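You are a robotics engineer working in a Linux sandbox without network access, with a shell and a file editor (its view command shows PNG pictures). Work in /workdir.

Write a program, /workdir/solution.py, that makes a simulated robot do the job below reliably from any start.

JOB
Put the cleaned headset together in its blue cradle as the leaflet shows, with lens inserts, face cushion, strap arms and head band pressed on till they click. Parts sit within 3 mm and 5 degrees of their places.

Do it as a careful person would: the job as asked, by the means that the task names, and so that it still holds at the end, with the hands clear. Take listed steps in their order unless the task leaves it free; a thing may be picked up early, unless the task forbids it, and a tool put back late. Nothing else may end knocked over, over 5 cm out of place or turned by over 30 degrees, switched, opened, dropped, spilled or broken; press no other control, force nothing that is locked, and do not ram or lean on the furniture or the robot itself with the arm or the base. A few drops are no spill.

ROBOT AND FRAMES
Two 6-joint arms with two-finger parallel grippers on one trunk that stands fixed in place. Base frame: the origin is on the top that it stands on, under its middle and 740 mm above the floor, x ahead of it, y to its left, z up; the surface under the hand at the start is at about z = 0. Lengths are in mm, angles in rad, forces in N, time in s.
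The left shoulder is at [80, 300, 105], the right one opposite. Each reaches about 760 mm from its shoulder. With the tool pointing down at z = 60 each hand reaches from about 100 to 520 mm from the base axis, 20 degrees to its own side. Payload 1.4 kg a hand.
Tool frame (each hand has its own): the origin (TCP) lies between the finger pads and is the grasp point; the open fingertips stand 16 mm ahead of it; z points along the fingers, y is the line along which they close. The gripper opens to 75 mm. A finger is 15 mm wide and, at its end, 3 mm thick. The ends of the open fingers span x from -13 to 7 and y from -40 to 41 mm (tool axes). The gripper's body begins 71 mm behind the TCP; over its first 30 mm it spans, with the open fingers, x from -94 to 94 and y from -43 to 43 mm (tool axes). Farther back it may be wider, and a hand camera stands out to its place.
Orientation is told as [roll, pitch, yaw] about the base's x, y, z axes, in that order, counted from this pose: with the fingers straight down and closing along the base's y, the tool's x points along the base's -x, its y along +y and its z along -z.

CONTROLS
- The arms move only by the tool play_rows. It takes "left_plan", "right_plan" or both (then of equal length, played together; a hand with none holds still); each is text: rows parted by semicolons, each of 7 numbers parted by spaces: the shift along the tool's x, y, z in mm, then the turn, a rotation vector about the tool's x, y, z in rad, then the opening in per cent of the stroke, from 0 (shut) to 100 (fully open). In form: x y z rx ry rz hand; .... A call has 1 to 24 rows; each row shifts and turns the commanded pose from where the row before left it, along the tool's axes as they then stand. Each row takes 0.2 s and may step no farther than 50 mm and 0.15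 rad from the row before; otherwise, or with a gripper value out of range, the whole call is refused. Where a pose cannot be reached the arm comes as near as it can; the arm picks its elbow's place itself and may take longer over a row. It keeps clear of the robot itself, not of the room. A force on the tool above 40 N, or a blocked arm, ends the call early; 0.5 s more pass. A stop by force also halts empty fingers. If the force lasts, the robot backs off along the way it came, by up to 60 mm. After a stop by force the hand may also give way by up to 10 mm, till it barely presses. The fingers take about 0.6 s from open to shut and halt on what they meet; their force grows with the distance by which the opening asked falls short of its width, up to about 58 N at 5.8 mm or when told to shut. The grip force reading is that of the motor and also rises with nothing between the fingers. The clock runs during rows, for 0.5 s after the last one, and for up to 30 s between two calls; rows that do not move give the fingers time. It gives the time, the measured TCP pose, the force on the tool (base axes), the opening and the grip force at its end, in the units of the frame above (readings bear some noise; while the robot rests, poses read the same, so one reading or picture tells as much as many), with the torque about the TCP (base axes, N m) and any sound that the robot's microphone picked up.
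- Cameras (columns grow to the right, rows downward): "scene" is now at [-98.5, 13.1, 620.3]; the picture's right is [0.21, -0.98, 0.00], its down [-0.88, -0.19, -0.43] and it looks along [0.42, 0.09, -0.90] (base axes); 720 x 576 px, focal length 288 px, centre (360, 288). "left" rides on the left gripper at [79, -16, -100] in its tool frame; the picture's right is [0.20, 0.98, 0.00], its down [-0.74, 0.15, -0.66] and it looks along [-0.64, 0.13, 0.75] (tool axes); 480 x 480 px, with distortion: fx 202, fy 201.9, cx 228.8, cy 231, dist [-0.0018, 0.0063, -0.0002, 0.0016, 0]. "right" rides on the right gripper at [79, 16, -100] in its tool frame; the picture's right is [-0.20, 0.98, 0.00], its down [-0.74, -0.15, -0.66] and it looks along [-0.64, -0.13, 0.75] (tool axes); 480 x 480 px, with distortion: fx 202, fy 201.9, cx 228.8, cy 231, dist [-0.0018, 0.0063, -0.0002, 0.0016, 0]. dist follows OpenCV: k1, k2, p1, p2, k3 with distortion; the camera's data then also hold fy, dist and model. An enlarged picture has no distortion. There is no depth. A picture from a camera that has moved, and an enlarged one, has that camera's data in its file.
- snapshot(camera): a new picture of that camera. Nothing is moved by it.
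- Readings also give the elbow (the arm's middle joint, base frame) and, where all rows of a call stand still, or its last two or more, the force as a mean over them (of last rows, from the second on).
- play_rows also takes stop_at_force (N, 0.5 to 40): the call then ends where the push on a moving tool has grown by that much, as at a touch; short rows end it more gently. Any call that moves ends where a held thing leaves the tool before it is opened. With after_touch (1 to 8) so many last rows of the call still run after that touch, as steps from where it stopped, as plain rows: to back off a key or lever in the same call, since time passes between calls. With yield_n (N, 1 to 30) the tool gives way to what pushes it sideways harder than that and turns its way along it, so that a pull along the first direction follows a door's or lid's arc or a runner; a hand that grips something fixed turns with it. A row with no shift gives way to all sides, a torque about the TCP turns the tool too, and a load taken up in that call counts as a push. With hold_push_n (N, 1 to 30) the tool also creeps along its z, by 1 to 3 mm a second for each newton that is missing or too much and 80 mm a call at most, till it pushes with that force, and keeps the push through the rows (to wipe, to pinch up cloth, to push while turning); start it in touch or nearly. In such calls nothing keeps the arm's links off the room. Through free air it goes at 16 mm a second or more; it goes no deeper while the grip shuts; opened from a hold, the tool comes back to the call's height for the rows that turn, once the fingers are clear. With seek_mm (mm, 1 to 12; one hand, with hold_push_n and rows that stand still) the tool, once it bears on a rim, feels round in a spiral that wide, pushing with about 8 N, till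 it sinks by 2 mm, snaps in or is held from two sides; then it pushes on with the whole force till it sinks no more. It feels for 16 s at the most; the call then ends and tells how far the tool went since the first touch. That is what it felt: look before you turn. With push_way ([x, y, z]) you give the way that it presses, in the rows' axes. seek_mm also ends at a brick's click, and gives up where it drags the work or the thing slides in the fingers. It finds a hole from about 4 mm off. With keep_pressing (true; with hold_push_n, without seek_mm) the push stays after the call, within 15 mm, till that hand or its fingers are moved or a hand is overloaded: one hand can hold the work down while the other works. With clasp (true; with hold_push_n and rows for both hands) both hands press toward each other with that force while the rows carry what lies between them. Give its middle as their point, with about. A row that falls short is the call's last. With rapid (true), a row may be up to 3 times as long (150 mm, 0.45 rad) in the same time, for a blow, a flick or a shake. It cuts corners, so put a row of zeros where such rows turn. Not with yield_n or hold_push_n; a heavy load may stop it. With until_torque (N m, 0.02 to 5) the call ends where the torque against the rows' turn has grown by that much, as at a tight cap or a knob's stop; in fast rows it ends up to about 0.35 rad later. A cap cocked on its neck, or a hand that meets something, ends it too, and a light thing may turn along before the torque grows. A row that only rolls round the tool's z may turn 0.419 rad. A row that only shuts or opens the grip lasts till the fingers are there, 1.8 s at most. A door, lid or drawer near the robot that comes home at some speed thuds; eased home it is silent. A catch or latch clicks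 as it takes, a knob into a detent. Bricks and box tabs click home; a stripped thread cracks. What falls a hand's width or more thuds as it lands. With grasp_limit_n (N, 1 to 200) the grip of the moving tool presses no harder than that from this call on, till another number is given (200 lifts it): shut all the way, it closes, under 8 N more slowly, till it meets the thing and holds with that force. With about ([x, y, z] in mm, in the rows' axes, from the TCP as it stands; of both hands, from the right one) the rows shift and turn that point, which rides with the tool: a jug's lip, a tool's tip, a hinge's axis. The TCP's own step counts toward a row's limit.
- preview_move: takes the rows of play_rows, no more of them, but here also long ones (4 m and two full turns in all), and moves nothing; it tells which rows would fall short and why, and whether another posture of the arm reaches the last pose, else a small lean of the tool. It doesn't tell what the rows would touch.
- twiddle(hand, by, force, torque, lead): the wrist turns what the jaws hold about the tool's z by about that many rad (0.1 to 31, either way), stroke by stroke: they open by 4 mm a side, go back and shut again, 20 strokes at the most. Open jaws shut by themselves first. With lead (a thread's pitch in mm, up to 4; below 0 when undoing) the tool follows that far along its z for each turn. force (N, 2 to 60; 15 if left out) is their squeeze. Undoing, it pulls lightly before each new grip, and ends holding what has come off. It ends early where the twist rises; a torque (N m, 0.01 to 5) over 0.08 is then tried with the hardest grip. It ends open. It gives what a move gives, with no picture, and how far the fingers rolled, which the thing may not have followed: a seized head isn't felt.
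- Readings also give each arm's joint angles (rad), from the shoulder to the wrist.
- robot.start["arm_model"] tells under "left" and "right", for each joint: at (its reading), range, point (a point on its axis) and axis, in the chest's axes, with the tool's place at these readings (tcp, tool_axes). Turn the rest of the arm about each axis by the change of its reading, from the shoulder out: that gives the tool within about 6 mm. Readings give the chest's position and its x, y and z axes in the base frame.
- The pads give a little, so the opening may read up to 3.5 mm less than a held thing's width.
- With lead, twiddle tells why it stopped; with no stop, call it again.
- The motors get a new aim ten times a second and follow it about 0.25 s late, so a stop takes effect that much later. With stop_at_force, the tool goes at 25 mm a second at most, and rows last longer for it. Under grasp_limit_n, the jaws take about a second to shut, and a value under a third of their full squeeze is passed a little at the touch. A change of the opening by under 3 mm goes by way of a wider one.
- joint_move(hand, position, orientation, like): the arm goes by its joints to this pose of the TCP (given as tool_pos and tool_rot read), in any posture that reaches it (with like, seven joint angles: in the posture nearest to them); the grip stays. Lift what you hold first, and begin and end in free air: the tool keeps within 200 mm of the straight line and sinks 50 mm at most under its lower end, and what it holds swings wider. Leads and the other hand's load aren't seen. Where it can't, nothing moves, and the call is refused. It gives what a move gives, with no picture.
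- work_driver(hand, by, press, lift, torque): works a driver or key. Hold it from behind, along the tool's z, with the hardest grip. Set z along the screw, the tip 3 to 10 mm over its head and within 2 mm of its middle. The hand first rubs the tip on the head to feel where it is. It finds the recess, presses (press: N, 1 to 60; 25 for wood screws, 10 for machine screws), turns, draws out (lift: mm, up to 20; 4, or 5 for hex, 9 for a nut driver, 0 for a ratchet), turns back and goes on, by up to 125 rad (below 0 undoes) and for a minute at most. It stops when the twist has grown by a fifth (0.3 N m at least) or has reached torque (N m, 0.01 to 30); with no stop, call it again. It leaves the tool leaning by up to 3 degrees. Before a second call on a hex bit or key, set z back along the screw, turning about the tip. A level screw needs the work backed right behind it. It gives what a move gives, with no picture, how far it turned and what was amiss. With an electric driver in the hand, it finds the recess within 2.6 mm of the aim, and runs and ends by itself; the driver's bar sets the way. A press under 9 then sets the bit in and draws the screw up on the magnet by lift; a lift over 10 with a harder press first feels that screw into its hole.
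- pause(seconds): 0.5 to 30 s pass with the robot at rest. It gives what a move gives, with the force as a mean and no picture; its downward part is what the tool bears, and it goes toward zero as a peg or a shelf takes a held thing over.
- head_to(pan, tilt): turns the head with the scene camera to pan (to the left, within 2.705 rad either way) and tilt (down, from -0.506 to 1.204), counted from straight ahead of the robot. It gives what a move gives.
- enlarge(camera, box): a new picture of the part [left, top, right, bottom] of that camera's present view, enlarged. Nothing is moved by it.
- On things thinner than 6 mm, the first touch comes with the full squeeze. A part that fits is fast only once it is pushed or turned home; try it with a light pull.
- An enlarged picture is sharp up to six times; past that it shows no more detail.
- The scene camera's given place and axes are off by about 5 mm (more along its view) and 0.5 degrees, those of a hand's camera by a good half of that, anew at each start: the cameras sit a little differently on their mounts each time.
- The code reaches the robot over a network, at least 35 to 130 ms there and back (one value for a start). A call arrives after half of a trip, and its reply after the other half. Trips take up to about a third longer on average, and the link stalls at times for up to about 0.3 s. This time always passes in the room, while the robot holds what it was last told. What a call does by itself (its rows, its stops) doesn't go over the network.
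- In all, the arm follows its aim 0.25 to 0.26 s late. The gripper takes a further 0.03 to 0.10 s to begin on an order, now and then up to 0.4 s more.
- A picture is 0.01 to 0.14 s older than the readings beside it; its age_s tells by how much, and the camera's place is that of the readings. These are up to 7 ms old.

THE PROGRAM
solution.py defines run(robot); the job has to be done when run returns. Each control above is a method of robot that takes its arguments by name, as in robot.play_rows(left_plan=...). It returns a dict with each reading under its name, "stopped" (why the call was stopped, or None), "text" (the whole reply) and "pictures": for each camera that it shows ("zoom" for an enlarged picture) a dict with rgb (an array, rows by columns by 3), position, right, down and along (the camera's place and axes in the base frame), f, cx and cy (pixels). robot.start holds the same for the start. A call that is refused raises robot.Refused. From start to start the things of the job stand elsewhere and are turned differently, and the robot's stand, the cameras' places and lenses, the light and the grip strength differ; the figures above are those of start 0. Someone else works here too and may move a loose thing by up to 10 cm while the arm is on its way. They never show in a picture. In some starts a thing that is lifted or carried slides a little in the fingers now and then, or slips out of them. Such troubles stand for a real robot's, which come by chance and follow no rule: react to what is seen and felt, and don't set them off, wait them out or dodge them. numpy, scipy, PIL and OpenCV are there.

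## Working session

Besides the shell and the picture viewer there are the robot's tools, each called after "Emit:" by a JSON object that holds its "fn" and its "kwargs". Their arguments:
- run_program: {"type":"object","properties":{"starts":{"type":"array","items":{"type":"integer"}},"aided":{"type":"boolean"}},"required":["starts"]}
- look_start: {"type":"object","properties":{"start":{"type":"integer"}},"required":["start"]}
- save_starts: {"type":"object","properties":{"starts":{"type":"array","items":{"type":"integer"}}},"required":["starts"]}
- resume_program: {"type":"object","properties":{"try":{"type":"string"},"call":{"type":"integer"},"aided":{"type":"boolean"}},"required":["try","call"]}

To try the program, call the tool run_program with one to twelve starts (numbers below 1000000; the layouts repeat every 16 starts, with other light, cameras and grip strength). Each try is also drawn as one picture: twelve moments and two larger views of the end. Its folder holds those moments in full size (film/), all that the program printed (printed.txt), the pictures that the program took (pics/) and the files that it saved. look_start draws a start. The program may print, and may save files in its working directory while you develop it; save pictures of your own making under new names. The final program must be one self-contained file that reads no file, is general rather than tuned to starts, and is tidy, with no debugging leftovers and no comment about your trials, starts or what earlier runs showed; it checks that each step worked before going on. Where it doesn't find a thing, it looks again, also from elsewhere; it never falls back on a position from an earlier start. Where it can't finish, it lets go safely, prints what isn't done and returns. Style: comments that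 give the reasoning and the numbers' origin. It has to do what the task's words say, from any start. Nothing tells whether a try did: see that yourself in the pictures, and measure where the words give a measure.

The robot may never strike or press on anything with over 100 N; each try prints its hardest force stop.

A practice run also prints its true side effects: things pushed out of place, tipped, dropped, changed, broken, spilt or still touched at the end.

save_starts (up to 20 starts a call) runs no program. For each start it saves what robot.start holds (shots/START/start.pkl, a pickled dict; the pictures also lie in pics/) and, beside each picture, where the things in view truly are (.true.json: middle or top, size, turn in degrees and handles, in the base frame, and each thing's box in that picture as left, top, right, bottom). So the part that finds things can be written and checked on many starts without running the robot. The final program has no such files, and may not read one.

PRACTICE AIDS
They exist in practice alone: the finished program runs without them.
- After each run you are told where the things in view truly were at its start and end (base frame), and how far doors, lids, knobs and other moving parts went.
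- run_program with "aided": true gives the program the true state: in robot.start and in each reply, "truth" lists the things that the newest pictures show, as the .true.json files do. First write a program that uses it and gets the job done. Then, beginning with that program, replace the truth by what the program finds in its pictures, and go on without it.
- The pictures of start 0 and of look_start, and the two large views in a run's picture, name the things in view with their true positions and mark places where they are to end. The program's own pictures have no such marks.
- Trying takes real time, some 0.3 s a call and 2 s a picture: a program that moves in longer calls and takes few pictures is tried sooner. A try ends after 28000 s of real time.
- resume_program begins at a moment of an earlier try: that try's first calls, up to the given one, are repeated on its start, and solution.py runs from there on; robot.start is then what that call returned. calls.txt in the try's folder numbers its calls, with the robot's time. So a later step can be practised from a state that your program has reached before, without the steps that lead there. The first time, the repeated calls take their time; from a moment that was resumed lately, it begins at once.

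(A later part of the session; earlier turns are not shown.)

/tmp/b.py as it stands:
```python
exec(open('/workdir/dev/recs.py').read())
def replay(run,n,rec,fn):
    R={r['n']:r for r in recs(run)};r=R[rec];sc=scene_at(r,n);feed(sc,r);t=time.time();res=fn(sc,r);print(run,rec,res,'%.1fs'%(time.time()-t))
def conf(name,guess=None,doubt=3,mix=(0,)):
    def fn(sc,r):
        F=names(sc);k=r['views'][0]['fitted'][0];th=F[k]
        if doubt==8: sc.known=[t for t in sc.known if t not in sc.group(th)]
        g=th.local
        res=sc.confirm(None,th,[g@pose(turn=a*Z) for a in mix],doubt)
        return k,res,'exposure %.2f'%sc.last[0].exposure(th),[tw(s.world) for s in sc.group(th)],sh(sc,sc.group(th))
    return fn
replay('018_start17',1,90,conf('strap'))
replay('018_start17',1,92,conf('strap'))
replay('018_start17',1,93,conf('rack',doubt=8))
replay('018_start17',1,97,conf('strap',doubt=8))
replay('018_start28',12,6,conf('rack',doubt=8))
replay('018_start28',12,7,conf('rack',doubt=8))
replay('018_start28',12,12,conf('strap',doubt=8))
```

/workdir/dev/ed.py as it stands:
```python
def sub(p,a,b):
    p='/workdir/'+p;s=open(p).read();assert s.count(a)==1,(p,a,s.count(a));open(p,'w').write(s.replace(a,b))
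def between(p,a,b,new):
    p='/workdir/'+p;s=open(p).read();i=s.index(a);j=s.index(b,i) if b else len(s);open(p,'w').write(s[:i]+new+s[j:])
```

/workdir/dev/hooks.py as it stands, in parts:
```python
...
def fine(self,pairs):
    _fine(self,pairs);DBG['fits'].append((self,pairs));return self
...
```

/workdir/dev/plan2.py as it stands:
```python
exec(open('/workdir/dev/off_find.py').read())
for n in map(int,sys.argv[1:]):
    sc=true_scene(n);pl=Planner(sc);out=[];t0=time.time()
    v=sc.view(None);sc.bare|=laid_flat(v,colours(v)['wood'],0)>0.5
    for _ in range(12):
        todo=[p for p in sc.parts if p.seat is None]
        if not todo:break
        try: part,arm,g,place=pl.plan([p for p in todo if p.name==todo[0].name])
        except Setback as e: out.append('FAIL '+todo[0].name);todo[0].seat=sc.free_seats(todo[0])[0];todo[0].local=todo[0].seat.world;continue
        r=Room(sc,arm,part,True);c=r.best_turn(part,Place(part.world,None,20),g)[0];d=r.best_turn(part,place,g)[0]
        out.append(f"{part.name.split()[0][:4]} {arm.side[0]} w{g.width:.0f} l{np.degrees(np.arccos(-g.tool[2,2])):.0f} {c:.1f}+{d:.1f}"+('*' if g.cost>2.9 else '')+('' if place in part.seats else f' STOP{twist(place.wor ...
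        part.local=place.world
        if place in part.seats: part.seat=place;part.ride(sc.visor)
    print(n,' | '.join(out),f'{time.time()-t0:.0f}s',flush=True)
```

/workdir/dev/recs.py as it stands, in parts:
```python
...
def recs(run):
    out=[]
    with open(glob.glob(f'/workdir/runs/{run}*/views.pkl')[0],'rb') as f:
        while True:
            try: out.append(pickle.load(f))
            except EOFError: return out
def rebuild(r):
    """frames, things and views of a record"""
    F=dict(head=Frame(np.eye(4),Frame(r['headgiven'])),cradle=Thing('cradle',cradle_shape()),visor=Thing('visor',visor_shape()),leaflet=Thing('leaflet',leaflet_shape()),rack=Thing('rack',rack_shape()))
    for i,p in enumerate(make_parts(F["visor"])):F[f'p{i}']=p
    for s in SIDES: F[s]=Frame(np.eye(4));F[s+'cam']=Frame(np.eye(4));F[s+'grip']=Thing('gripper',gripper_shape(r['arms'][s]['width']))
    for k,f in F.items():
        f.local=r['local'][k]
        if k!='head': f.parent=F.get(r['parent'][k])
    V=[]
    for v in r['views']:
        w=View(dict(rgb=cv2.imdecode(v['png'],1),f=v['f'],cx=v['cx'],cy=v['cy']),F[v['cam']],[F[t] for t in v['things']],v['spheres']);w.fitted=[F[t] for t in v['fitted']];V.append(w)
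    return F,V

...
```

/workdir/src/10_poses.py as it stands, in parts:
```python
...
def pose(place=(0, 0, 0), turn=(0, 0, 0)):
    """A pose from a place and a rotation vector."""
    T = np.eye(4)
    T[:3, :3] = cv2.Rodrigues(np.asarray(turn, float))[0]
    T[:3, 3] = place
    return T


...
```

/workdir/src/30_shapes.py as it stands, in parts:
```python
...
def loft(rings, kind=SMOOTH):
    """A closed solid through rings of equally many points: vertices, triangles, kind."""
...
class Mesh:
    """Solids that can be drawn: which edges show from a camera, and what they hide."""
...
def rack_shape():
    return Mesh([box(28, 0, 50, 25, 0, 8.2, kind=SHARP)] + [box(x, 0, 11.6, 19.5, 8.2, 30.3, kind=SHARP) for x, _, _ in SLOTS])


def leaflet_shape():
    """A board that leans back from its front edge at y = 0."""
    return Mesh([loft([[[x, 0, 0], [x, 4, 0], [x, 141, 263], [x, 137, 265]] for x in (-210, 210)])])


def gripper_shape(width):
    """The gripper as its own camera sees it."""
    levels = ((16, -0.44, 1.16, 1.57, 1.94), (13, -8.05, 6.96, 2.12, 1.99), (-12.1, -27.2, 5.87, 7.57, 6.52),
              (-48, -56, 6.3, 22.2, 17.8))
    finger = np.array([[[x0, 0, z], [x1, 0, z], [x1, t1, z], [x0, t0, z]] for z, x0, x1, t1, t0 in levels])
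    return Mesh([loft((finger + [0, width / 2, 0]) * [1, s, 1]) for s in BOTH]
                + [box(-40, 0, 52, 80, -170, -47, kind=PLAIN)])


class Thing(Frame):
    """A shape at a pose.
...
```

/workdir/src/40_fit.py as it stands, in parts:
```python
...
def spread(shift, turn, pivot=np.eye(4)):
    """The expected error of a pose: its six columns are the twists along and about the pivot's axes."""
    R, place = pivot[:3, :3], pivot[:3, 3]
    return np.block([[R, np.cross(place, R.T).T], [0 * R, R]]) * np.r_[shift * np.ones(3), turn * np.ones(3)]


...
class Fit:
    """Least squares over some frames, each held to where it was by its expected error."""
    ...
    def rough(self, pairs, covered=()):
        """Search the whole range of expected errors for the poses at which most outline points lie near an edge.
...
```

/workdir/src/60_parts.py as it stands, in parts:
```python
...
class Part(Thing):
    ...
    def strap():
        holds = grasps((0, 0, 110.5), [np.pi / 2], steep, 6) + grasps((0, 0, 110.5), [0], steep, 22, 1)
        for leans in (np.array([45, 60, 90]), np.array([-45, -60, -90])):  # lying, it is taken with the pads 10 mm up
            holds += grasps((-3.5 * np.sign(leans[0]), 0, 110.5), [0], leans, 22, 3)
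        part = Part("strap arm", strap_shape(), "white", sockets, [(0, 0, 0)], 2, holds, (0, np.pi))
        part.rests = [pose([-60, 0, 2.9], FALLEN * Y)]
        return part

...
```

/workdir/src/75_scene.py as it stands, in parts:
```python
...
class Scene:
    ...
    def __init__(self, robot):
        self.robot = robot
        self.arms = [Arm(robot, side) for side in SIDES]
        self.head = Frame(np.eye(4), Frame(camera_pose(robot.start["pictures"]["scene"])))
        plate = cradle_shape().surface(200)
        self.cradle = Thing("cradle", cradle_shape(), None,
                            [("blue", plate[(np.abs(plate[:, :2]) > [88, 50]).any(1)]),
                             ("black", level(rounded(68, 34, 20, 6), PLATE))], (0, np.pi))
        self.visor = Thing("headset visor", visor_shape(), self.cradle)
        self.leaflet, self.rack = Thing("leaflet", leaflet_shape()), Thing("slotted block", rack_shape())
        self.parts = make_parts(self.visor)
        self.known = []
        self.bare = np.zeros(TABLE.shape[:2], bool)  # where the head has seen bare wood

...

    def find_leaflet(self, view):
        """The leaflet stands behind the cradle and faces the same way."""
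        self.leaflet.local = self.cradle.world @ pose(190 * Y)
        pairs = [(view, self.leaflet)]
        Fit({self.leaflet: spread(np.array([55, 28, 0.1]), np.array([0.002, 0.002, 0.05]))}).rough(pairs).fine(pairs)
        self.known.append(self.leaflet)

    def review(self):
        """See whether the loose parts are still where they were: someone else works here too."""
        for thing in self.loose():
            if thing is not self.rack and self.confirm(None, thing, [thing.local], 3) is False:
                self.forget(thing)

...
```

View /workdir/pics/v.png

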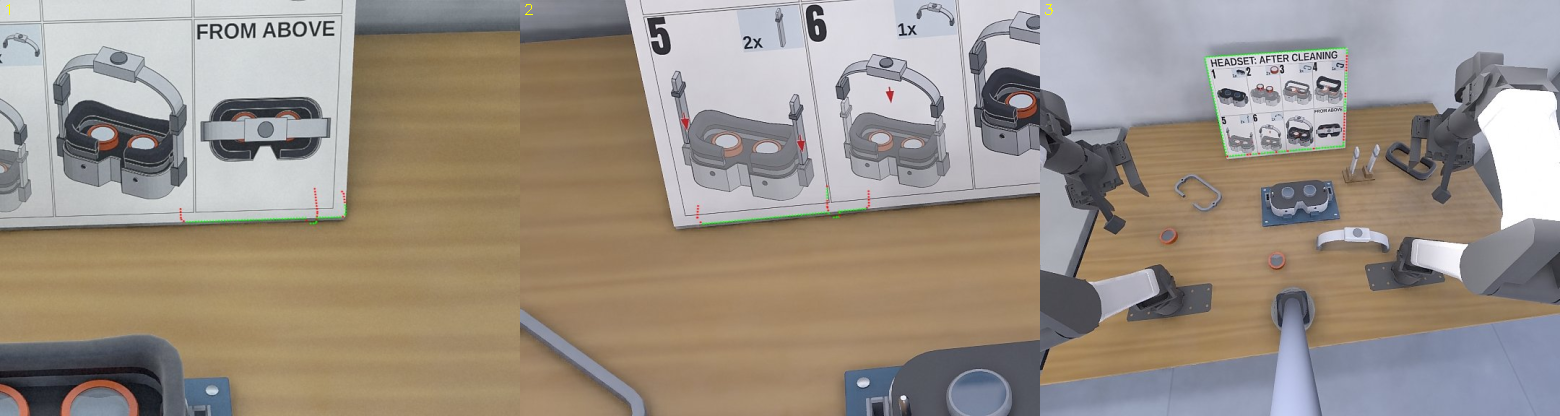

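```bash
cd /workdir; cat > /tmp/e.py <<'E'
exec(open('/workdir/dev/ed.py').read())
between('src/30_shapes.py','def leaflet_shape():','def gripper_shape','''def leaflet_shape(margin=0):
    """A board that leans back from its front edge at y = 0, with a margin in front and at the sides."""
    return Mesh([loft([[[x, -margin, 0], [x, 4, 0], [x, 141, 263], [x, 137 - margin, 265]]
                       for x in (-210 - margin, 210 + margin)])])


''')
sub('src/75_scene.py','''        self.leaflet, self.rack = Thing("leaflet", leaflet_shape()), Thing("slotted block", rack_shape())
''','''        self.leaflet, self.rack = Thing("leaflet", leaflet_shape(12)), Thing("slotted block", rack_shape())
''')
between('src/75_scene.py','    def find_leaflet','    def review','''    def find_leaflet(self, view):
        """The leaflet stands behind the cradle and faces the same way.

        It is kept with a margin, so that no strip of its white is left unmasked to pass for a strap.
        """
        sheet = Thing("leaflet", leaflet_shape())
        sheet.local, pairs = self.cradle.world @ pose(190 * Y), [(view, sheet)]
        Fit({sheet: spread(np.array([55, 28, 0.1]), np.array([0.002, 0.002, 0.05]))}).rough(pairs).fine(pairs)
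        self.leaflet.local = sheet.local
        self.known.append(self.leaflet)

''')
sub('dev/recs.py',"Thing('leaflet',leaflet_shape())","Thing('leaflet',leaflet_shape(12))")
E
python3 /tmp/e.py; ./build.sh dev/hooks.py; python3 /tmp/b.py | cut -c1-100; grep -h "fit \[4\]" runs/01[68]*/log.txt | cut -c10-70 | sort | head -30; timeout 560 python3 dev/plan2.py 0 1 2 3 4 5 6 7
```

```text
018_start17 90 ('p4', True, 'exposure 0.87', [array([ 217.97, -170.77,    8.67,   -4.94,   -2.56,  -
018_start17 92 ('p4', True, 'exposure 0.85', [array([ 219.12, -171.25,    7.83,   -4.71,   -2.97,  -
018_start17 93 ('rack', True, 'exposure 1.00', [array([ 220.41, -170.65,   -0.01,    0.01,   -0.01, 
018_start17 97 ('p4', None, 'exposure 0.36', [array([537.2 , -46.34,   2.9 ,  69.39,  66.98, -71.65]
018_start28 6 ('rack', True, 'exposure 1.00', [array([ 390.96, -227.49,   -0.  ,    0.  ,   -0.01,  
018_start28 7 ('rack', True, 'exposure 1.00', [array([ 391.91, -283.48,   -0.  ,   -0.01,    0.01,  
018_start28 12 ('p5', None, 'exposure 0.27', [array([530.25, 166.17,   2.9 ,  68.65,  67.47, -70.88]
 lea79 [ 2.9 37.4  0.   0.   0.   0.7]
 lea80 [ 5.1 31.   0.   0.  -0.   2.1]
 lea84 [-20.6  16.5  -0.    0.   -0.    3. ]
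 lea85 [ 3.9 29.5  0.  -0.  -0.   1.8]
 lea85 [-20.6  16.5  -0.    0.   -0.    3. ]
 lea87 [-21.1 -25.5  -0.   -0.   -0.   -0.5]
 lea87 [58.  32.3 -0.  -0.   0.  -1.3]
 lea89 [-20.6  35.8  -0.   -0.   -0.    0.1]
 lea89 [-20.6  35.8  -0.   -0.   -0.    0.1]
 lea89 [57.5 33.  -0.  -0.   0.  -1.3]
 lea90 [ 2.7 20.7 -0.   0.   0.  -0.5]
 lea90 [-77.1 -19.   -0.    0.    0.    0.9]
 lea91 [-77.2 -19.   -0.    0.    0.    0.9]
 lea91 [76.  15.6 -0.  -0.  -0.   5.4]
 lea92 [-70.3  32.9   0.    0.    0.    0.6]
 lea93 [80.2  2.9 -0.  -0.  -0.   5.3]
 lea95 [-0.1 24.9 -0.  -0.   0.  -0.1]
 lea95 [-0.1 24.9 -0.  -0.   0.  -0.1]
 lea95 [-1.6 24.5 -0.  -0.  -0.   0.2]
 lea95 [-1.6 24.5 -0.  -0.  -0.   0.2]
 lea95 [80.2  2.9 -0.  -0.  -0.   5.5]
 lea95 [80.2  2.9 -0.  -0.  -0.   5.5]
 lea96 [ 0.3 26.4 -0.  -0.   0.   0. ]
 lea97 [19.1 27.6 -0.  -0.   0.  -0. ]
0 lens l w46 l0 0.1+0.1 | lens l w46 l0 0.1+0.0 | spac l w8 l15 0.2+0.4 | face l w13 l30 0.3+0.0 | stra l w6 l10 2.2+1.1 | stra r w6 l36 0.0+0.0 | head r w34 l44 0.0+0.8 9s
1 lens l w46 l0 0.1+0.5 | lens l w46 l0 0.1+0.1 | spac l w8 l15 0.2+0.2 | face r w13 l15 0.3+0.0* | stra l w6 l36 0.1+0.0 | stra r w6 l28 0.0+0.0 | head r w34 l36 0.0+0.0 11s
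2 lens l w46 l0 0.1+0.1 | lens l w46 l0 0.1+0.0 | spac l w8 l0 0.1+0.1 | face r w13 l30 0.3+0.0 | stra r w6 l36 0.0+0.0 | stra l w6 l28 0.1+0.0 | head r w34 l20 0.0+0.0 STOP[140.  55.   0.] | head r w34 l44 0.0+0.8 12s
3 lens l w46 l15 0.3+0.2 | lens r w46 l0 0.1+0.1 | spac l w8 l15 0.2+0.2 | face r w13 l15 0.3+0.0 | stra r w6 l20 0.5+0.0 | stra r w6 l36 0.0+0.0 | head r w34 l28 0.6+1.6 12s
4 lens l w46 l0 0.1+0.1 | lens l w46 l0 0.1+0.0 | spac l w8 l0 0.1+0.6 | face l w13 l30 0.4+0.0 | stra l w6 l28 0.0+0.0 | stra l w6 l20 0.0+0.0 | head r w34 l44 0.0+0.0 10s
5 lens l w46 l0 0.1+0.1 | lens l w46 l0 0.1+0.0 | spac l w8 l0 0.1+0.1 | face r w13 l0 0.2+0.2 STOP[ 195. -110.    0.] | face l w13 l0 0.2+0.0 | stra l w22 l20 0.0+1.3 STOP[310. 158.  25.] | stra l w6 l20 0.0+0.0 | stra r w22 l44 0.0+0.0 | head l w62 l36 0.0+0.0* 12s
6 lens l w46 l0 0.1+0.1 | lens l w46 l0 0.1+0.0 | spac l w8 l15 0.5+2.1 | face l w13 l30 0.3+0.0 | stra l w6 l36 0.0+0.0 | stra l w6 l28 0.0+0.0 | head r w34 l44 0.0+0.0 11s
7 lens r w46 l15 0.3+0.1 | lens r w46 l0 0.1+0.1 | spac r w8 l15 0.3+0.2 | face r w13 l15 0.3+0.3 STOP[ 470. -495.    0.] | face r w13 l0 0.2+1.0 | stra r w6 l36 0.0+0.0 | stra r w6 l28 0.0+0.0 | head r w62 l36 0.0+0.0* 9s
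```

```bash
cd /workdir; for r in 015_start16 016_start32 018_start18; do echo "## $r"; grep -B6 -A6 -m1 "left the tool" runs/$r/log.txt | cut -c1-170; done
```

```text
## 015_start16
== head band [ 451.7 -265.9  -32.2] right w 33.5 lean 52 seat [306.1 163.8 121.4 -89.4] t 523.6 real 458
  sight [144]  1 ban98 | [ -2.5 -10.7   2.    0.8   0.9  -0.7] 
  sight [145]  1 ban95 | [-0.5  0.1 -0.1  0.3 -0.1 -0.4] 
  sight [146]  1 ban98 | [-0.3  0.5 -0.4 -0.1  0.6  0.1] 
 held 33.1 off plan [ 1.5 -0.   0.7 -0.1  0.3 -0.3]
  feel [147]  2 ban97 | [0. 0. 0. 0. 0. 0.] [-0.1  0.2 -0.4  0.  -0.5 -0.1]
  >> 544.6 stopped stopped in row 14 (right hand): the held thing left the tool; the commanded pose is now the measured one
  >> 544.6 heard thud
 fit_on FAIL off [-344.  -154.5   25.1   -1.5  -12.7 -101.8] F [3.4, 1.6, 2.8] clicks 0 t 544.6
right arm: stopped in row 14 (right hand): the held thing left the tool; the commanded pose is now the measured one
 look_round head for ['head band']
  confirm [148] head head band [12] [ 448.  -212.     0.   -19.7] from guess 0
  confirm [149] head head band [25] [-40.  12.   0.   0.] from guess 0
## 016_start32
  confirm [148] head head band [97] [198.8   2.7  -0.  119.9] from guess 5
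== head band [198.8   2.7 119.9] right w 33.5 lean 52 seat [303.3 150.2 121.6 -89.9] t 620.0 real 675
  sight [149]  1 cra86 vis80 ban95 arm77 arm87 cus74 ins0 ins0 blo86 fra100 | [ 2.9 -6.4  0.1  1.   0.3 -0.4] 
  sight [150]  1 cra92 vis72 ban96 arm58 arm98 cus86 ins0 ins0 blo83 fra100 | [ 0.5 -0.4 -0.8  0.1 -0.1 -0. ] 
  sight [151]  1 cra86 vis74 ban90 arm60 arm97 cus84 ins0 ins0 blo80 fra100 | [ 0.3  0.   0.1 -0.1  0.1  0. ] 
 held 33.1 off plan [-0.3 -0.1 -0.2 -0.4 -0.4 -0.5]
  >> 642.6 stopped stopped in row 7 (right hand): the held thing left the tool; the commanded pose is now the measured one
right arm: stopped in row 7 (right hand): the held thing left the tool; the commanded pose is now the measured one
 look_round head for ['head band']
  confirm [152] head head band [96] [199.4   2.5  -0.  -59.2] from guess 9
== head band [199.4   2.5 -59.2] right w 33.5 lean 44 seat [303.2 150.3 121.6 -90. ] t 651.1 real 696
  sight [153]  1 cra82 vis78 arm87 arm97 cus77 ins0 ins0 blo89 fra0 ban98 | [ 0.1  1.2  0.2 -0.1  0.1 -0. ] 
  sight [154]  1 cra86 vis73 arm0 arm100 cus76 ins0 ins0 blo87 fra0 ban97 | [ 0.1 -0.9  0.8 -0.1 -0.   0.1] 
## 018_start18
== spacer frame [406.9 543.5 115.6] left w 7.7 lean 0 seat [301.3 150.4  53.  -89.9] t 174.9 real 195
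  sight [48]  1 fra89 | [-0.6  1.9  4.9 -0.4  0.9 -0.3] 
  sight [49]  1 fra88 | [-1.2 -1.1 -0.7  0.   0.  -0.1] 
  sight [50]  1 fra91 | [ 0.5  0.3 -0.3 -0.2  0.   0. ] 
 held 6.9 off plan [ 0.3  0.1  0.8 -0.2 -0.   0.1]
  feel [51]  3 fra87 | [0. 0. 0. 0. 0. 0.] [-2.1  0.1  0.9 -3.2 -0.2 -0.2]
  >> 200.9 stopped stopped in row 14 (left hand): the held thing left the tool; the commanded pose is now the measured one
 fit_on FAIL off [-323.1  128.9   81.6   13.8  -14.3  177.5] F [0.3, 0.7, -0.1] clicks 0 t 200.9
left arm: stopped in row 14 (left hand): the held thing left the tool; the commanded pose is now the measured one
  confirm [52] head head band True [96] [ 83.8 147.2  -0.   34.6] from guess 0
  confirm [53] head strap arm True [100] [ 275.4 -119.3    8.2  -92.7] from guess 0
  confirm [54] head strap arm True [98] [277.4 -63.5   8.2 -92.3] from guess 0
  confirm [55] head face cushion True [99] [ 384.  -129.4    0.1  -90.2] from guess 0
```

Emit:
{"fn": "run_program", "kwargs": {"starts": [17,28,25,41,23,31,33,30,18,46,21,19]}}

```text
start 17: the program ran to its end; ended at 513 s after 325 calls; force stops 0; side effects: none; picture: runs/023_start17/film.png
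truly, at the start (base frame, mm): spacer frame middle [411.0, 316.0, 5.0], turned 29.0 degrees; lens insert middle [162.0, 84.0, 7.0], turned -31.0 degrees; strap arm middle [229.0, -105.0, 68.0], turned -96.0 degrees; lens insert middle [453.0, 78.0, 7.0], turned -104.0 degrees; strap arm middle [223.0, -161.0, 68.0], turned -96.0 degrees; face cushion middle [363.0, -153.0, 16.0], turned 176.0 degrees; head band middle [365.0, -351.0, 46.0], turned -16.0 degrees; slotted block middle [226.0, -133.0, 15.0], turned -96.0 degrees; headset visor middle [310.0, 50.0, 39.0], turned -90.0 degrees; leaflet middle [619.0, 50.0, 133.0], turned -90.0 degrees
truly, at the end (base frame, mm): spacer frame middle [310.0, 50.0, 58.0], turned -90.0 degrees; lens insert middle [314.0, 82.0, 60.0], turned 151.0 degrees; strap arm middle [310.0, 142.0, 83.0], turned -91.0 degrees; lens insert middle [314.0, 18.0, 60.0], turned -140.0 degrees; strap arm middle [310.0, -41.0, 83.0], turned -89.0 degrees; face cushion middle [310.0, 50.0, 79.0], turned -90.0 degrees; head band middle [310.0, 50.0, 167.0], turned 90.0 degrees; slotted block middle [226.0, -134.0, 15.0], turned -96.0 degrees; headset visor middle [310.0, 50.0, 39.0], turned -90.0 degrees
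The headset is together. | t 513.3 real 810

start 28: the program ran to its end; ended at 614 s after 385 calls; force stops 0; side effects: none; picture: runs/023_start28/film.png
truly, at the start (base frame, mm): spacer frame middle [387.0, 264.0, 5.0], turned -134.0 degrees; lens insert middle [240.0, 331.0, 7.0], turned 105.0 degrees; strap arm middle [394.0, -231.0, 68.0], turned -90.0 degrees; lens insert middle [132.0, 31.0, 7.0], turned 114.0 degrees; strap arm middle [394.0, -288.0, 68.0], turned -90.0 degrees; face cushion middle [427.0, -444.0, 16.0], turned 38.0 degrees; head band middle [150.0, -178.0, 46.0], turned -99.0 degrees; slotted block middle [394.0, -258.0, 15.0], turned -89.0 degrees; headset visor middle [310.0, -50.0, 39.0], turned -90.0 degrees; leaflet middle [617.0, -31.0, 133.0], turned -90.0 degrees
truly, at the end (base frame, mm): spacer frame middle [310.0, -49.0, 58.0], turned -91.0 degrees; lens insert middle [314.0, -18.0, 60.0], turned 120.0 degrees; strap arm middle [309.0, -141.0, 83.0], turned -91.0 degrees; lens insert middle [314.0, -82.0, 60.0], turned 59.0 degrees; strap arm middle [311.0, 42.0, 83.0], turned -91.0 degrees; face cushion middle [310.0, -50.0, 79.0], turned -91.0 degrees; head band middle [310.0, -50.0, 167.0], turned -91.0 degrees; slotted block middle [394.0, -259.0, 15.0], turned -90.0 degrees; headset visor middle [310.0, -50.0, 39.0], turned -91.0 degrees
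the face cushion sticks too high on its guides to be let go
The headset is together. | t 613.7 real 995

start 25: the program ran to its end; ended at 634 s after 362 calls; force stops 0; side effects: none; picture: runs/023_start25/film.png
truly, at the start (base frame, mm): spacer frame middle [290.0, 551.0, 5.0], turned -135.0 degrees; lens insert middle [163.0, 150.0, 7.0], turned 31.0 degrees; strap arm middle [263.0, 91.0, 68.0], turned -94.0 degrees; strap arm middle [259.0, 36.0, 68.0], turned -94.0 degrees; face cushion middle [409.0, -99.0, 16.0], turned -26.0 degrees; head band middle [197.0, -158.0, 46.0], turned 65.0 degrees; slotted block middle [261.0, 63.0, 15.0], turned -94.0 degrees; headset visor middle [310.0, 250.0, 39.0], turned -90.0 degrees
truly, at the end (base frame, mm): spacer frame middle [310.0, 250.0, 58.0], turned -90.0 degrees; lens insert middle [314.0, 218.0, 60.0], turned -150.0 degrees; strap arm middle [310.0, 159.0, 83.0], turned -90.0 degrees; lens insert middle [314.0, 282.0, 60.0], turned -125.0 degrees; strap arm middle [310.0, 341.0, 83.0], turned -89.0 degrees; face cushion middle [310.0, 250.0, 79.0], turned -90.0 degrees; head band middle [310.0, 250.0, 167.0], turned 90.0 degrees; headset visor middle [310.0, 250.0, 39.0], turned -90.0 degrees; slotted block middle [262.0, 62.0, 15.0], turned -93.0 degrees; leaflet middle [596.0, 275.0, 133.0], turned -87.0 degrees
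left arm: a row fell short
The headset is together. | t 634.3 real 937

start 41: the program ran to its end; ended at 631 s after 361 calls; force stops 0; side effects: none; picture: runs/023_start41/film.png
truly, at the start (base frame, mm): spacer frame middle [290.0, 551.0, 5.0], turned -135.0 degrees; lens insert middle [163.0, 150.0, 7.0], turned 31.0 degrees; strap arm middle [263.0, 91.0, 68.0], turned -94.0 degrees; strap arm middle [259.0, 36.0, 68.0], turned -94.0 degrees; face cushion middle [409.0, -99.0, 16.0], turned -26.0 degrees; head band middle [197.0, -158.0, 46.0], turned 65.0 degrees; slotted block middle [261.0, 63.0, 15.0], turned -94.0 degrees; headset visor middle [310.0, 250.0, 39.0], turned -90.0 degrees
truly, at the end (base frame, mm): spacer frame middle [310.0, 250.0, 58.0], turned -90.0 degrees; lens insert middle [314.0, 218.0, 60.0], turned -160.0 degrees; strap arm middle [310.0, 158.0, 83.0], turned -90.0 degrees; lens insert middle [314.0, 282.0, 60.0], turned -130.0 degrees; strap arm middle [310.0, 341.0, 83.0], turned -90.0 degrees; face cushion middle [310.0, 250.0, 79.0], turned -90.0 degrees; head band middle [310.0, 250.0, 167.0], turned 90.0 degrees; headset visor middle [310.0, 250.0, 39.0], turned -90.0 degrees; slotted block middle [263.0, 61.0, 15.0], turned -94.0 degrees; leaflet middle [596.0, 275.0, 133.0], turned -87.0 degrees
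The headset is together. | t 630.7 real 892

start 23: the program ran to its end; ended at 558 s after 314 calls; force stops 0; side effects: none; picture: runs/023_start23/film.png
truly, at the start (base frame, mm): spacer frame middle [225.0, 148.0, 5.0], turned 32.0 degrees; lens insert middle [514.0, -219.0, 7.0], turned -65.0 degrees; strap arm middle [489.0, -299.0, 68.0], turned -42.0 degrees; lens insert middle [222.0, -292.0, 7.0], turned 136.0 degrees; strap arm middle [531.0, -336.0, 68.0], turned -42.0 degrees; face cushion middle [486.0, -528.0, 16.0], turned 145.0 degrees; head band middle [328.0, -382.0, 46.0], turned 3.0 degrees; leaflet middle [543.0, 49.0, 133.0], turned -45.0 degrees
truly, at the end (base frame, mm): spacer frame middle [325.0, -169.0, 58.0], turned -45.0 degrees; lens insert middle [351.0, -189.0, 60.0], turned -45.0 degrees; strap arm middle [390.0, -234.0, 83.0], turned -45.0 degrees; lens insert middle [305.0, -144.0, 60.0], turned -25.0 degrees; strap arm middle [260.0, -105.0, 83.0], turned -45.0 degrees; face cushion middle [325.0, -169.0, 79.0], turned -45.0 degrees; head band middle [325.0, -169.0, 167.0], turned 135.0 degrees; headset visor middle [325.0, -169.0, 39.0], turned -45.0 degrees; slotted block middle [511.0, -318.0, 15.0], turned -42.0 degrees; leaflet middle [543.0, 49.0, 133.0], turned -45.0 degrees
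The headset is together. | t 558.1 real 841

start 31: the program ran to its end; ended at 489 s after 292 calls; force stops 0; side effects: none; picture: runs/023_start31/film.png
truly, at the start (base frame, mm): spacer frame middle [419.0, 344.0, 5.0], turned -43.0 degrees; lens insert middle [135.0, 111.0, 7.0], turned -122.0 degrees; strap arm middle [244.0, -156.0, 68.0], turned -93.0 degrees; lens insert middle [255.0, 258.0, 7.0], turned 90.0 degrees; strap arm middle [242.0, -212.0, 68.0], turned -93.0 degrees; face cushion middle [415.0, -129.0, 16.0], turned -171.0 degrees; head band middle [298.0, -386.0, 46.0], turned 1.0 degrees; slotted block middle [243.0, -184.0, 15.0], turned -93.0 degrees; headset visor middle [310.0, 50.0, 39.0], turned -90.0 degrees; leaflet middle [621.0, 31.0, 133.0], turned -90.0 degrees
truly, at the end (base frame, mm): spacer frame middle [310.0, 50.0, 58.0], turned -89.0 degrees; lens insert middle [314.0, 82.0, 60.0], turned 56.0 degrees; strap arm middle [309.0, 142.0, 83.0], turned -90.0 degrees; lens insert middle [314.0, 18.0, 60.0], turned 121.0 degrees; strap arm middle [311.0, -41.0, 83.0], turned -89.0 degrees; face cushion middle [310.0, 50.0, 79.0], turned -89.0 degrees; head band middle [310.0, 50.0, 167.0], turned 91.0 degrees; slotted block middle [244.0, -185.0, 15.0], turned -91.0 degrees; headset visor middle [310.0, 50.0, 39.0], turned -89.0 degrees
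The headset is together. | t 488.8 real 770

start 33: the program ran to its end; ended at 492 s after 313 calls; force stops 0; side effects: none; picture: runs/023_start33/film.png
truly, at the start (base frame, mm): spacer frame middle [411.0, 316.0, 5.0], turned 29.0 degrees; lens insert middle [162.0, 84.0, 7.0], turned -31.0 degrees; strap arm middle [229.0, -105.0, 68.0], turned -96.0 degrees; lens insert middle [453.0, 78.0, 7.0], turned -104.0 degrees; strap arm middle [223.0, -161.0, 68.0], turned -96.0 degrees; face cushion middle [363.0, -153.0, 16.0], turned 176.0 degrees; head band middle [365.0, -351.0, 46.0], turned -16.0 degrees; slotted block middle [226.0, -133.0, 15.0], turned -96.0 degrees; headset visor middle [310.0, 50.0, 39.0], turned -90.0 degrees; leaflet middle [619.0, 50.0, 133.0], turned -90.0 degrees
truly, at the end (base frame, mm): spacer frame middle [310.0, 50.0, 58.0], turned -90.0 degrees; lens insert middle [314.0, 82.0, 60.0], turned -10.0 degrees; strap arm middle [310.0, 142.0, 83.0], turned -90.0 degrees; lens insert middle [314.0, 18.0, 60.0], turned 160.0 degrees; strap arm middle [310.0, -41.0, 83.0], turned -90.0 degrees; face cushion middle [310.0, 50.0, 79.0], turned -90.0 degrees; head band middle [310.0, 50.0, 167.0], turned 90.0 degrees; slotted block middle [226.0, -133.0, 15.0], turned -96.0 degrees; headset visor middle [310.0, 50.0, 39.0], turned -90.0 degrees
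The headset is together. | t 491.9 real 774

start 30: the program ran to its end; ended at 529 s after 330 calls; force stops 0; side effects: none; picture: runs/023_start30/film.png
truly, at the start (base frame, mm): spacer frame middle [223.0, 343.0, 5.0], turned -126.0 degrees; lens insert middle [110.0, 123.0, 7.0], turned -60.0 degrees; strap arm middle [162.0, -127.0, 68.0], turned -79.0 degrees; lens insert middle [421.0, 222.0, 7.0], turned -96.0 degrees; strap arm middle [172.0, -182.0, 68.0], turned -79.0 degrees; face cushion middle [321.0, -192.0, 16.0], turned -90.0 degrees; head band middle [425.0, -379.0, 46.0], turned 48.0 degrees; headset visor middle [310.0, 50.0, 39.0], turned -90.0 degrees; slotted block middle [167.0, -154.0, 15.0], turned -79.0 degrees; leaflet middle [613.0, -12.0, 133.0], turned -91.0 degrees
truly, at the end (base frame, mm): spacer frame middle [310.0, 50.0, 58.0], turned -90.0 degrees; lens insert middle [314.0, 18.0, 60.0], turned -30.0 degrees; strap arm middle [310.0, -41.0, 83.0], turned -90.0 degrees; lens insert middle [314.0, 82.0, 60.0], turned 100.0 degrees; strap arm middle [311.0, 142.0, 83.0], turned -90.0 degrees; face cushion middle [310.0, 50.0, 79.0], turned -90.0 degrees; head band middle [310.0, 50.0, 167.0], turned 90.0 degrees; slotted block middle [167.0, -156.0, 15.0], turned -79.0 degrees; headset visor middle [310.0, 50.0, 39.0], turned -90.0 degrees
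The headset is together. | t 528.7 real 796

start 18: the program ran to its end; ended at 653 s after 373 calls; force stops 0; side effects: none; picture: runs/023_start18/film.png
truly, at the start (base frame, mm): spacer frame middle [416.0, 542.0, 5.0], turned 115.0 degrees; lens insert middle [227.0, 297.0, 7.0], turned 149.0 degrees; strap arm middle [288.0, -64.0, 68.0], turned -93.0 degrees; lens insert middle [386.0, 397.0, 7.0], turned 97.0 degrees; strap arm middle [285.0, -120.0, 68.0], turned -93.0 degrees; face cushion middle [392.0, -130.0, 16.0], turned -90.0 degrees; head band middle [93.0, 147.0, 46.0], turned 34.0 degrees; headset visor middle [310.0, 150.0, 39.0], turned -90.0 degrees; leaflet middle [566.0, 171.0, 133.0], turned -91.0 degrees; slotted block middle [287.0, -92.0, 15.0], turned -93.0 degrees
truly, at the end (base frame, mm): spacer frame middle [309.0, 149.0, 58.0], turned -90.0 degrees; lens insert middle [314.0, 181.0, 60.0], turned 44.0 degrees; strap arm middle [309.0, 241.0, 83.0], turned -89.0 degrees; lens insert middle [314.0, 117.0, 60.0], turned 131.0 degrees; strap arm middle [310.0, 58.0, 83.0], turned -90.0 degrees; face cushion middle [310.0, 149.0, 79.0], turned -90.0 degrees; head band middle [310.0, 149.0, 167.0], turned 90.0 degrees; headset visor middle [310.0, 149.0, 39.0], turned -90.0 degrees; slotted block middle [288.0, -94.0, 15.0], turned -92.0 degrees; leaflet middle [566.0, 171.0, 133.0], turned -91.0 degrees
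the strap arm did not slip on
the strap arm did not slip on
The headset is together. | t 652.6 real 1020

start 46: the program ran to its end; ended at 537 s after 342 calls; force stops 0; side effects: none; picture: runs/023_start46/film.png
truly, at the start (base frame, mm): spacer frame middle [223.0, 343.0, 5.0], turned -126.0 degrees; lens insert middle [110.0, 123.0, 7.0], turned -60.0 degrees; strap arm middle [162.0, -127.0, 68.0], turned -79.0 degrees; lens insert middle [421.0, 222.0, 7.0], turned -96.0 degrees; strap arm middle [172.0, -182.0, 68.0], turned -79.0 degrees; face cushion middle [321.0, -192.0, 16.0], turned -90.0 degrees; head band middle [425.0, -379.0, 46.0], turned 48.0 degrees; headset visor middle [310.0, 50.0, 39.0], turned -90.0 degrees; slotted block middle [167.0, -154.0, 15.0], turned -79.0 degrees; leaflet middle [613.0, -12.0, 133.0], turned -91.0 degrees
truly, at the end (base frame, mm): spacer frame middle [310.0, 50.0, 58.0], turned -90.0 degrees; lens insert middle [314.0, 18.0, 60.0], turned -30.0 degrees; strap arm middle [310.0, -41.0, 83.0], turned -90.0 degrees; lens insert middle [314.0, 82.0, 60.0], turned -60.0 degrees; strap arm middle [310.0, 141.0, 83.0], turned -90.0 degrees; face cushion middle [310.0, 50.0, 79.0], turned -90.0 degrees; head band middle [310.0, 50.0, 167.0], turned 90.0 degrees; slotted block middle [167.0, -155.0, 15.0], turned -79.0 degrees; headset visor middle [310.0, 50.0, 39.0], turned -90.0 degrees
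the lens insert did not slip on
The headset is together. | t 537.1 real 816

start 21: the program ran to its end; ended at 553 s after 337 calls; force stops 0; side effects: none; picture: runs/023_start21/film.png
truly, at the start (base frame, mm): spacer frame middle [180.0, 483.0, 5.0], turned 4.0 degrees; lens insert middle [321.0, 507.0, 7.0], turned 125.0 degrees; strap arm middle [225.0, 42.0, 68.0], turned -54.0 degrees; lens insert middle [400.0, 566.0, 7.0], turned 72.0 degrees; strap arm middle [258.0, -3.0, 68.0], turned -54.0 degrees; face cushion middle [253.0, -205.0, 16.0], turned 30.0 degrees; head band middle [427.0, 8.0, 46.0], turned 73.0 degrees; slotted block middle [242.0, 20.0, 15.0], turned -54.0 degrees; headset visor middle [310.0, 250.0, 39.0], turned -90.0 degrees
truly, at the end (base frame, mm): spacer frame middle [310.0, 250.0, 58.0], turned -90.0 degrees; lens insert middle [314.0, 218.0, 60.0], turned -1.0 degrees; strap arm middle [310.0, 342.0, 83.0], turned 90.0 degrees; lens insert middle [314.0, 282.0, 60.0], turned 74.0 degrees; strap arm middle [311.0, 159.0, 83.0], turned -90.0 degrees; face cushion middle [310.0, 250.0, 79.0], turned -90.0 degrees; head band middle [310.0, 250.0, 167.0], turned 90.0 degrees; headset visor middle [310.0, 250.0, 39.0], turned -90.0 degrees; leaflet middle [612.0, 320.0, 133.0], turned -90.0 degrees; slotted block middle [243.0, 18.0, 15.0], turned -54.0 degrees
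the lens insert is not seen where it should be
The headset is together. | t 553.4 real 826

start 19: the program ran to its end; ended at 513 s after 312 calls; force stops 0; side effects: none; picture: runs/023_start19/film.png
truly, at the start (base frame, mm): spacer frame middle [401.0, 264.0, 5.0], turned -5.0 degrees; lens insert middle [138.0, 7.0, 7.0], turned -5.0 degrees; strap arm middle [184.0, -175.0, 68.0], turned -76.0 degrees; lens insert middle [241.0, 143.0, 7.0], turned -136.0 degrees; strap arm middle [198.0, -229.0, 68.0], turned -76.0 degrees; face cushion middle [453.0, -195.0, 16.0], turned -81.0 degrees; head band middle [262.0, -351.0, 46.0], turned -162.0 degrees; slotted block middle [191.0, -202.0, 15.0], turned -76.0 degrees; headset visor middle [310.0, -50.0, 39.0], turned -90.0 degrees; leaflet middle [619.0, -50.0, 133.0], turned -90.0 degrees
truly, at the end (base frame, mm): spacer frame middle [310.0, -50.0, 58.0], turned -90.0 degrees; lens insert middle [314.0, -82.0, 60.0], turned 91.0 degrees; strap arm middle [309.0, 41.0, 83.0], turned -90.0 degrees; lens insert middle [314.0, -18.0, 60.0], turned 146.0 degrees; strap arm middle [311.0, -142.0, 83.0], turned -89.0 degrees; face cushion middle [310.0, -50.0, 79.0], turned -90.0 degrees; head band middle [310.0, -50.0, 167.0], turned -90.0 degrees; slotted block middle [193.0, -202.0, 15.0], turned -76.0 degrees; headset visor middle [310.0, -50.0, 39.0], turned -90.0 degrees
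The headset is together. | t 512.9 real 818
```

```bash
cd /workdir; cat > dev/sum.sh <<'E'
#!/bin/sh
# sum.sh RUN : sounds and press forces by start
for d in /workdir/runs/$1_*; do echo "$(basename $d) snaps $(grep -c 'heard snap' $d/log.txt) pops $(grep -c 'heard pop' $d/log.txt) thuds $(grep -c 'thud' $d/log.txt) F $(grep '^ press' $d/log.txt | sed 's/.*F \[.*, \(.*\)\] clicks.*/\1/' | tr '\n' ' ') stops $(grep -c STOP $d/log.txt)"; done
E
chmod +x dev/sum.sh; dev/sum.sh 023; echo; grep -B14 -A3 "sticks too high" runs/023_start28/log.txt | cut -c1-200; echo; grep -B9 "did not slip on" runs/023_start18/log.txt | cut -c1-200;  echo; grep -B12 "did not slip on" runs/023_start46/log.txt | cut -c1-200
```

```text
023_start17 snaps 6 pops 0 thuds 0 F 10.9 8.4 2.9 5.8 10.2 8.1 9.5  stops 0
023_start18 snaps 6 pops 0 thuds 0 F 6.4 7.5 7.3 1.9 9.1 8.3 6.7  stops 0
023_start19 snaps 6 pops 0 thuds 0 F 5.7 7.7 2.7 7.0 5.4 5.2 6.6  stops 0
023_start21 snaps 6 pops 0 thuds 0 F 9.4 2.8 4.4 4.6 7.1 9.7 6.5  stops 0
023_start23 snaps 6 pops 0 thuds 0 F 7.9 3.1 3.8 2.9 6.4 6.1 7.7  stops 0
023_start25 snaps 6 pops 0 thuds 0 F 6.3 6.2 2.2 6.2 9.4 9.6 9.4  stops 0
023_start28 snaps 6 pops 0 thuds 0 F 4.9 3.8 1.8 0.6 14.9 5.2 7.6 11.1  stops 1
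023_start30 snaps 6 pops 0 thuds 0 F 4.2 1.7 2.5 4.2 9.3 8.5 5.9  stops 1
023_start31 snaps 6 pops 0 thuds 0 F 6.4 4.9 4.7 4.2 9.0 7.5 7.4  stops 0
023_start33 snaps 6 pops 0 thuds 0 F 4.5 7.2 2.8 5.8 9.2 6.6 6.0  stops 0
023_start41 snaps 6 pops 0 thuds 0 F 4.2 7.5 3.0 8.1 6.4 9.3 7.7  stops 0
023_start46 snaps 6 pops 0 thuds 0 F 3.3 4.4 4.5 6.5 6.4 6.3 6.7  stops 1

  sight [81]  3 cus88 cra95 vis83 fra88 ins61 ins84 | [-0.2  0.3  0.6 -0.3  0.3 -0.1] [-1.5  0.5  1.3 -0.7 -2.   0.6]
   trim left [-0.2 -0.2 -0.3 -0.4 -0.2 -2.2] leeway 0.16
  sight [82, 83]  2 cra94/99 vis82/82 fra93/96 ins72/83 ins84/95 cus87/71 | [-1.4  0.2  0.3  0.  -0.1  0. ] [-0.1 -0.1  0.  -0.1  0.1  0. ]
   miss 1.4 9.5 F [2.3, 4.3, 0.5]
   trim left [ 0.6  0.2  0.1 -0.3  0.2 -2. ] leeway 0.17
  sight [84, 85]  3 cra96/98 vis81/82 fra84/97 ins69/86 ins85/95 cus87/66 | [ 0.2 -0.2  0.2 -0.   0.  -0. ] [-0.1 -0.   0.  -0.   0.   0. ]
   miss 0.8 9.9 F [5.3, 7.0, 1.2]
   lowered to [-0.9 -0.4  1.6] clicks False
  sight [86, 87]  2 cra98/98 vis84/80 fra80/93 ins73/89 ins84/93 cus87/67 | [ 1.5 -0.1 -1.  -0.1  0.   0.1] [-0.1 -0.   0.   0.1  0.1  0. ]
   miss 2.3 2.7 F [2.5, 2.4, 5.1]
 fit_on  off [ 1.9 -1.   2.6 -0.2 -0.1 -0.1] F [2.5, 2.4, 5.1] clicks False t 342.6
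  sight [88, 89]  3 cra97/98 vis77/81 fra82/97 ins77/94 ins83/92 cus91/81 | [-0.9 -0.9  0.5  0.7  0.1  0.1] [-1.  -0.1 -0.8  1.3  1.   0.9]
 press  off [ 0.9 -1.5  3.   1.4 -1.2 -0.9] F [-1.9, -1.8, 0.6] clicks False t 354.0
   miss 2.8 4.6 F [-1.9, -1.8, 0.6]
the face cushion sticks too high on its guides to be let go
  feel [90]  2 cus91 | [0. 0. 0. 0. 0. 0.] [ 0.2 -0.1  0.2 -0.  -0.1  0.1]
  sight [91]  2 cus93 cra97 vis88 ban90 fra94 ins85 ins87 | [-1.5  0.3  0.4  0.2  0.  -0. ] [-0.  0.  0. -0. -0.  0.]
  sight [92]  2 cus91 cra97 vis88 fra96 ins73 ins79 | [ 1.3  0.4 -0.1 -0.2  0.3 -0. ] [-0.   0.   0.  -0.1 -0.1  0. ]

  sight [88, 89]  3 cra95/97 vis88/74 blo91 cus92/96 ins84/0 ins89/89 fra92/95 arm85/100 | [-0.2 -0.1 -0.2 -0.1  0.   0.1] [-0.1 -0.1  0.1 -0.1  0.   0.1]
   miss 28.9 37.1 F [2.7, 9.8, 2.2]
   trim left [ 2.7 28.8  5.1] leeway 0.34
  sight [90, 91]  3 cra95/98 vis90/76 blo89 arm100 cus92/97 ins85/0 ins88/87 fra90/95 arm85/0 | [-0.5 -0.1  0.   0.  -0.  -0. ] [-0.1 -0.1  0.1 -0.   0.   0. ]
   miss 28.8 38.4 F [2.8, 6.4, -0.1]
   lowered to [-1.4 18.5 39.1] clicks False
  sight [92, 93]  2 cra97/97 vis89/74 blo89 cus90/97 ins83/0 ins87/89 fra87/95 arm90/0 | [ 0.2 -0.4 -0.9  0.1 -0.1  0. ] [-0.  -0.   0.1  0.   0.  -0. ]
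   miss 28.2 40.2 F [-3.4, -6.1, -5.6]
 fit_on FAIL off [-28.2  -0.6  40.2   0.7   5.    0.7] F [-3.4, -6.1, -5.6] clicks False t 406.1
the strap arm did not slip on
--
  sight [95, 96]  3 cra92/97 vis0/73 arm100 cus98/94 ins79/0 fra100/96 arm97/97 ins86 | [-0.4  0.3  0.8  0.2  0.2  0.1] [-0.5 -0.   0.2  0.6 -1.3 -0.6]
  sight [97]  2 arm91 cra100 vis93 cus98 ins85 ins93 fra98 | [-0.1  3.3 -0.7 -0.2  0.2 -0.3] [ 0. -0.  0.  0. -0. -0.]
  sight [98]  2 arm90 cra100 vis82 cus87 ins91 ins93 fra92 | [-0.   0.5 -0.2  0.1 -0.2 -0. ] [ 0. -0.  0.  0. -0. -0.]
  sight [99, 100]  3 cra100/98 vis86/74 cus91/97 ins89/95 ins90/88 fra97/93 arm85/100 | [-0.8  0.1 -1.  -0.1 -0.1  0. ] [-0.  -0.   0.   0.1 -0.  -0. ]
   miss 0.7 34.9 F [-1.1, -2.9, -1.5]
   lowered to [-1.1 -3.  29.6] clicks False
  sight [101, 102]  2 cra100/98 vis83/78 cus87/96 ins89/94 ins93/87 fra96/93 arm90/100 | [-0.2  0.3  0.2  0.  -0.  -0. ] [-0.  0.  0.  0. -0. -0.]
   miss 3.7 29.5 F [2.1, 9.2, 8.6]
 fit_on FAIL off [ 3.6 -0.4 29.5  0.2 -0.5  0.3] F [2.1, 9.2, 8.6] clicks False t 457.5
the strap arm did not slip on

  sight [25]  3 ins84 cra95 vis94 fra95 | [-5.4 -1.8  3.8  0.2  0.6 -0.3] [ 0.  0.  0. -0.  0. -0.]
  sight [26]  3 ins90 cra96 vis93 | [-1.7 -0.5 -0.1 -0.1  0.2 -0.3] [-0.5  0.1  1.  -0.   1.  -0.1]
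   trim left [-0.6  1.2  0.4] leeway 0.29
  sight [27, 28]  2 cra98/97 vis91/89 ins90/48 | [-0.4  0.   0.7 -0.  -0.3 -0.1] [-0. -0. -0.  0.  0.  0.]
   miss 1.6 10.8 F [-2.1, 2.4, 0.2]
   trim left [-0.2  0.2 -0.5] leeway 0.27
  sight [29, 30]  3 cra97/97 vis89/86 ins84/54 | [ 0.1 -0.  -0.2  0.1 -0.   0.2] [ 0.1  0.  -0.   0.   0.  -0. ]
   miss 0.2 10.8 F [-3.0, 2.7, -0.6]
   lowered to [ 2.7 -2.1  5.8] clicks False
  sight [31, 32]  3 cra97/97 vis89/86 ins88/60 | [ 0.3  0.1 -0.2 -0.1  0.2 -0.1] [ 0.  -0.  -0.1  0.   0.  -0. ]
   miss 3.6 6.0 F [4.0, -2.3, 7.1]
 fit_on FAIL off [-1.  -3.5  6.  -0.6  0.5  0.4] F [4.0, -2.3, 7.1] clicks False t 102.8
the lens insert did not slip on
```

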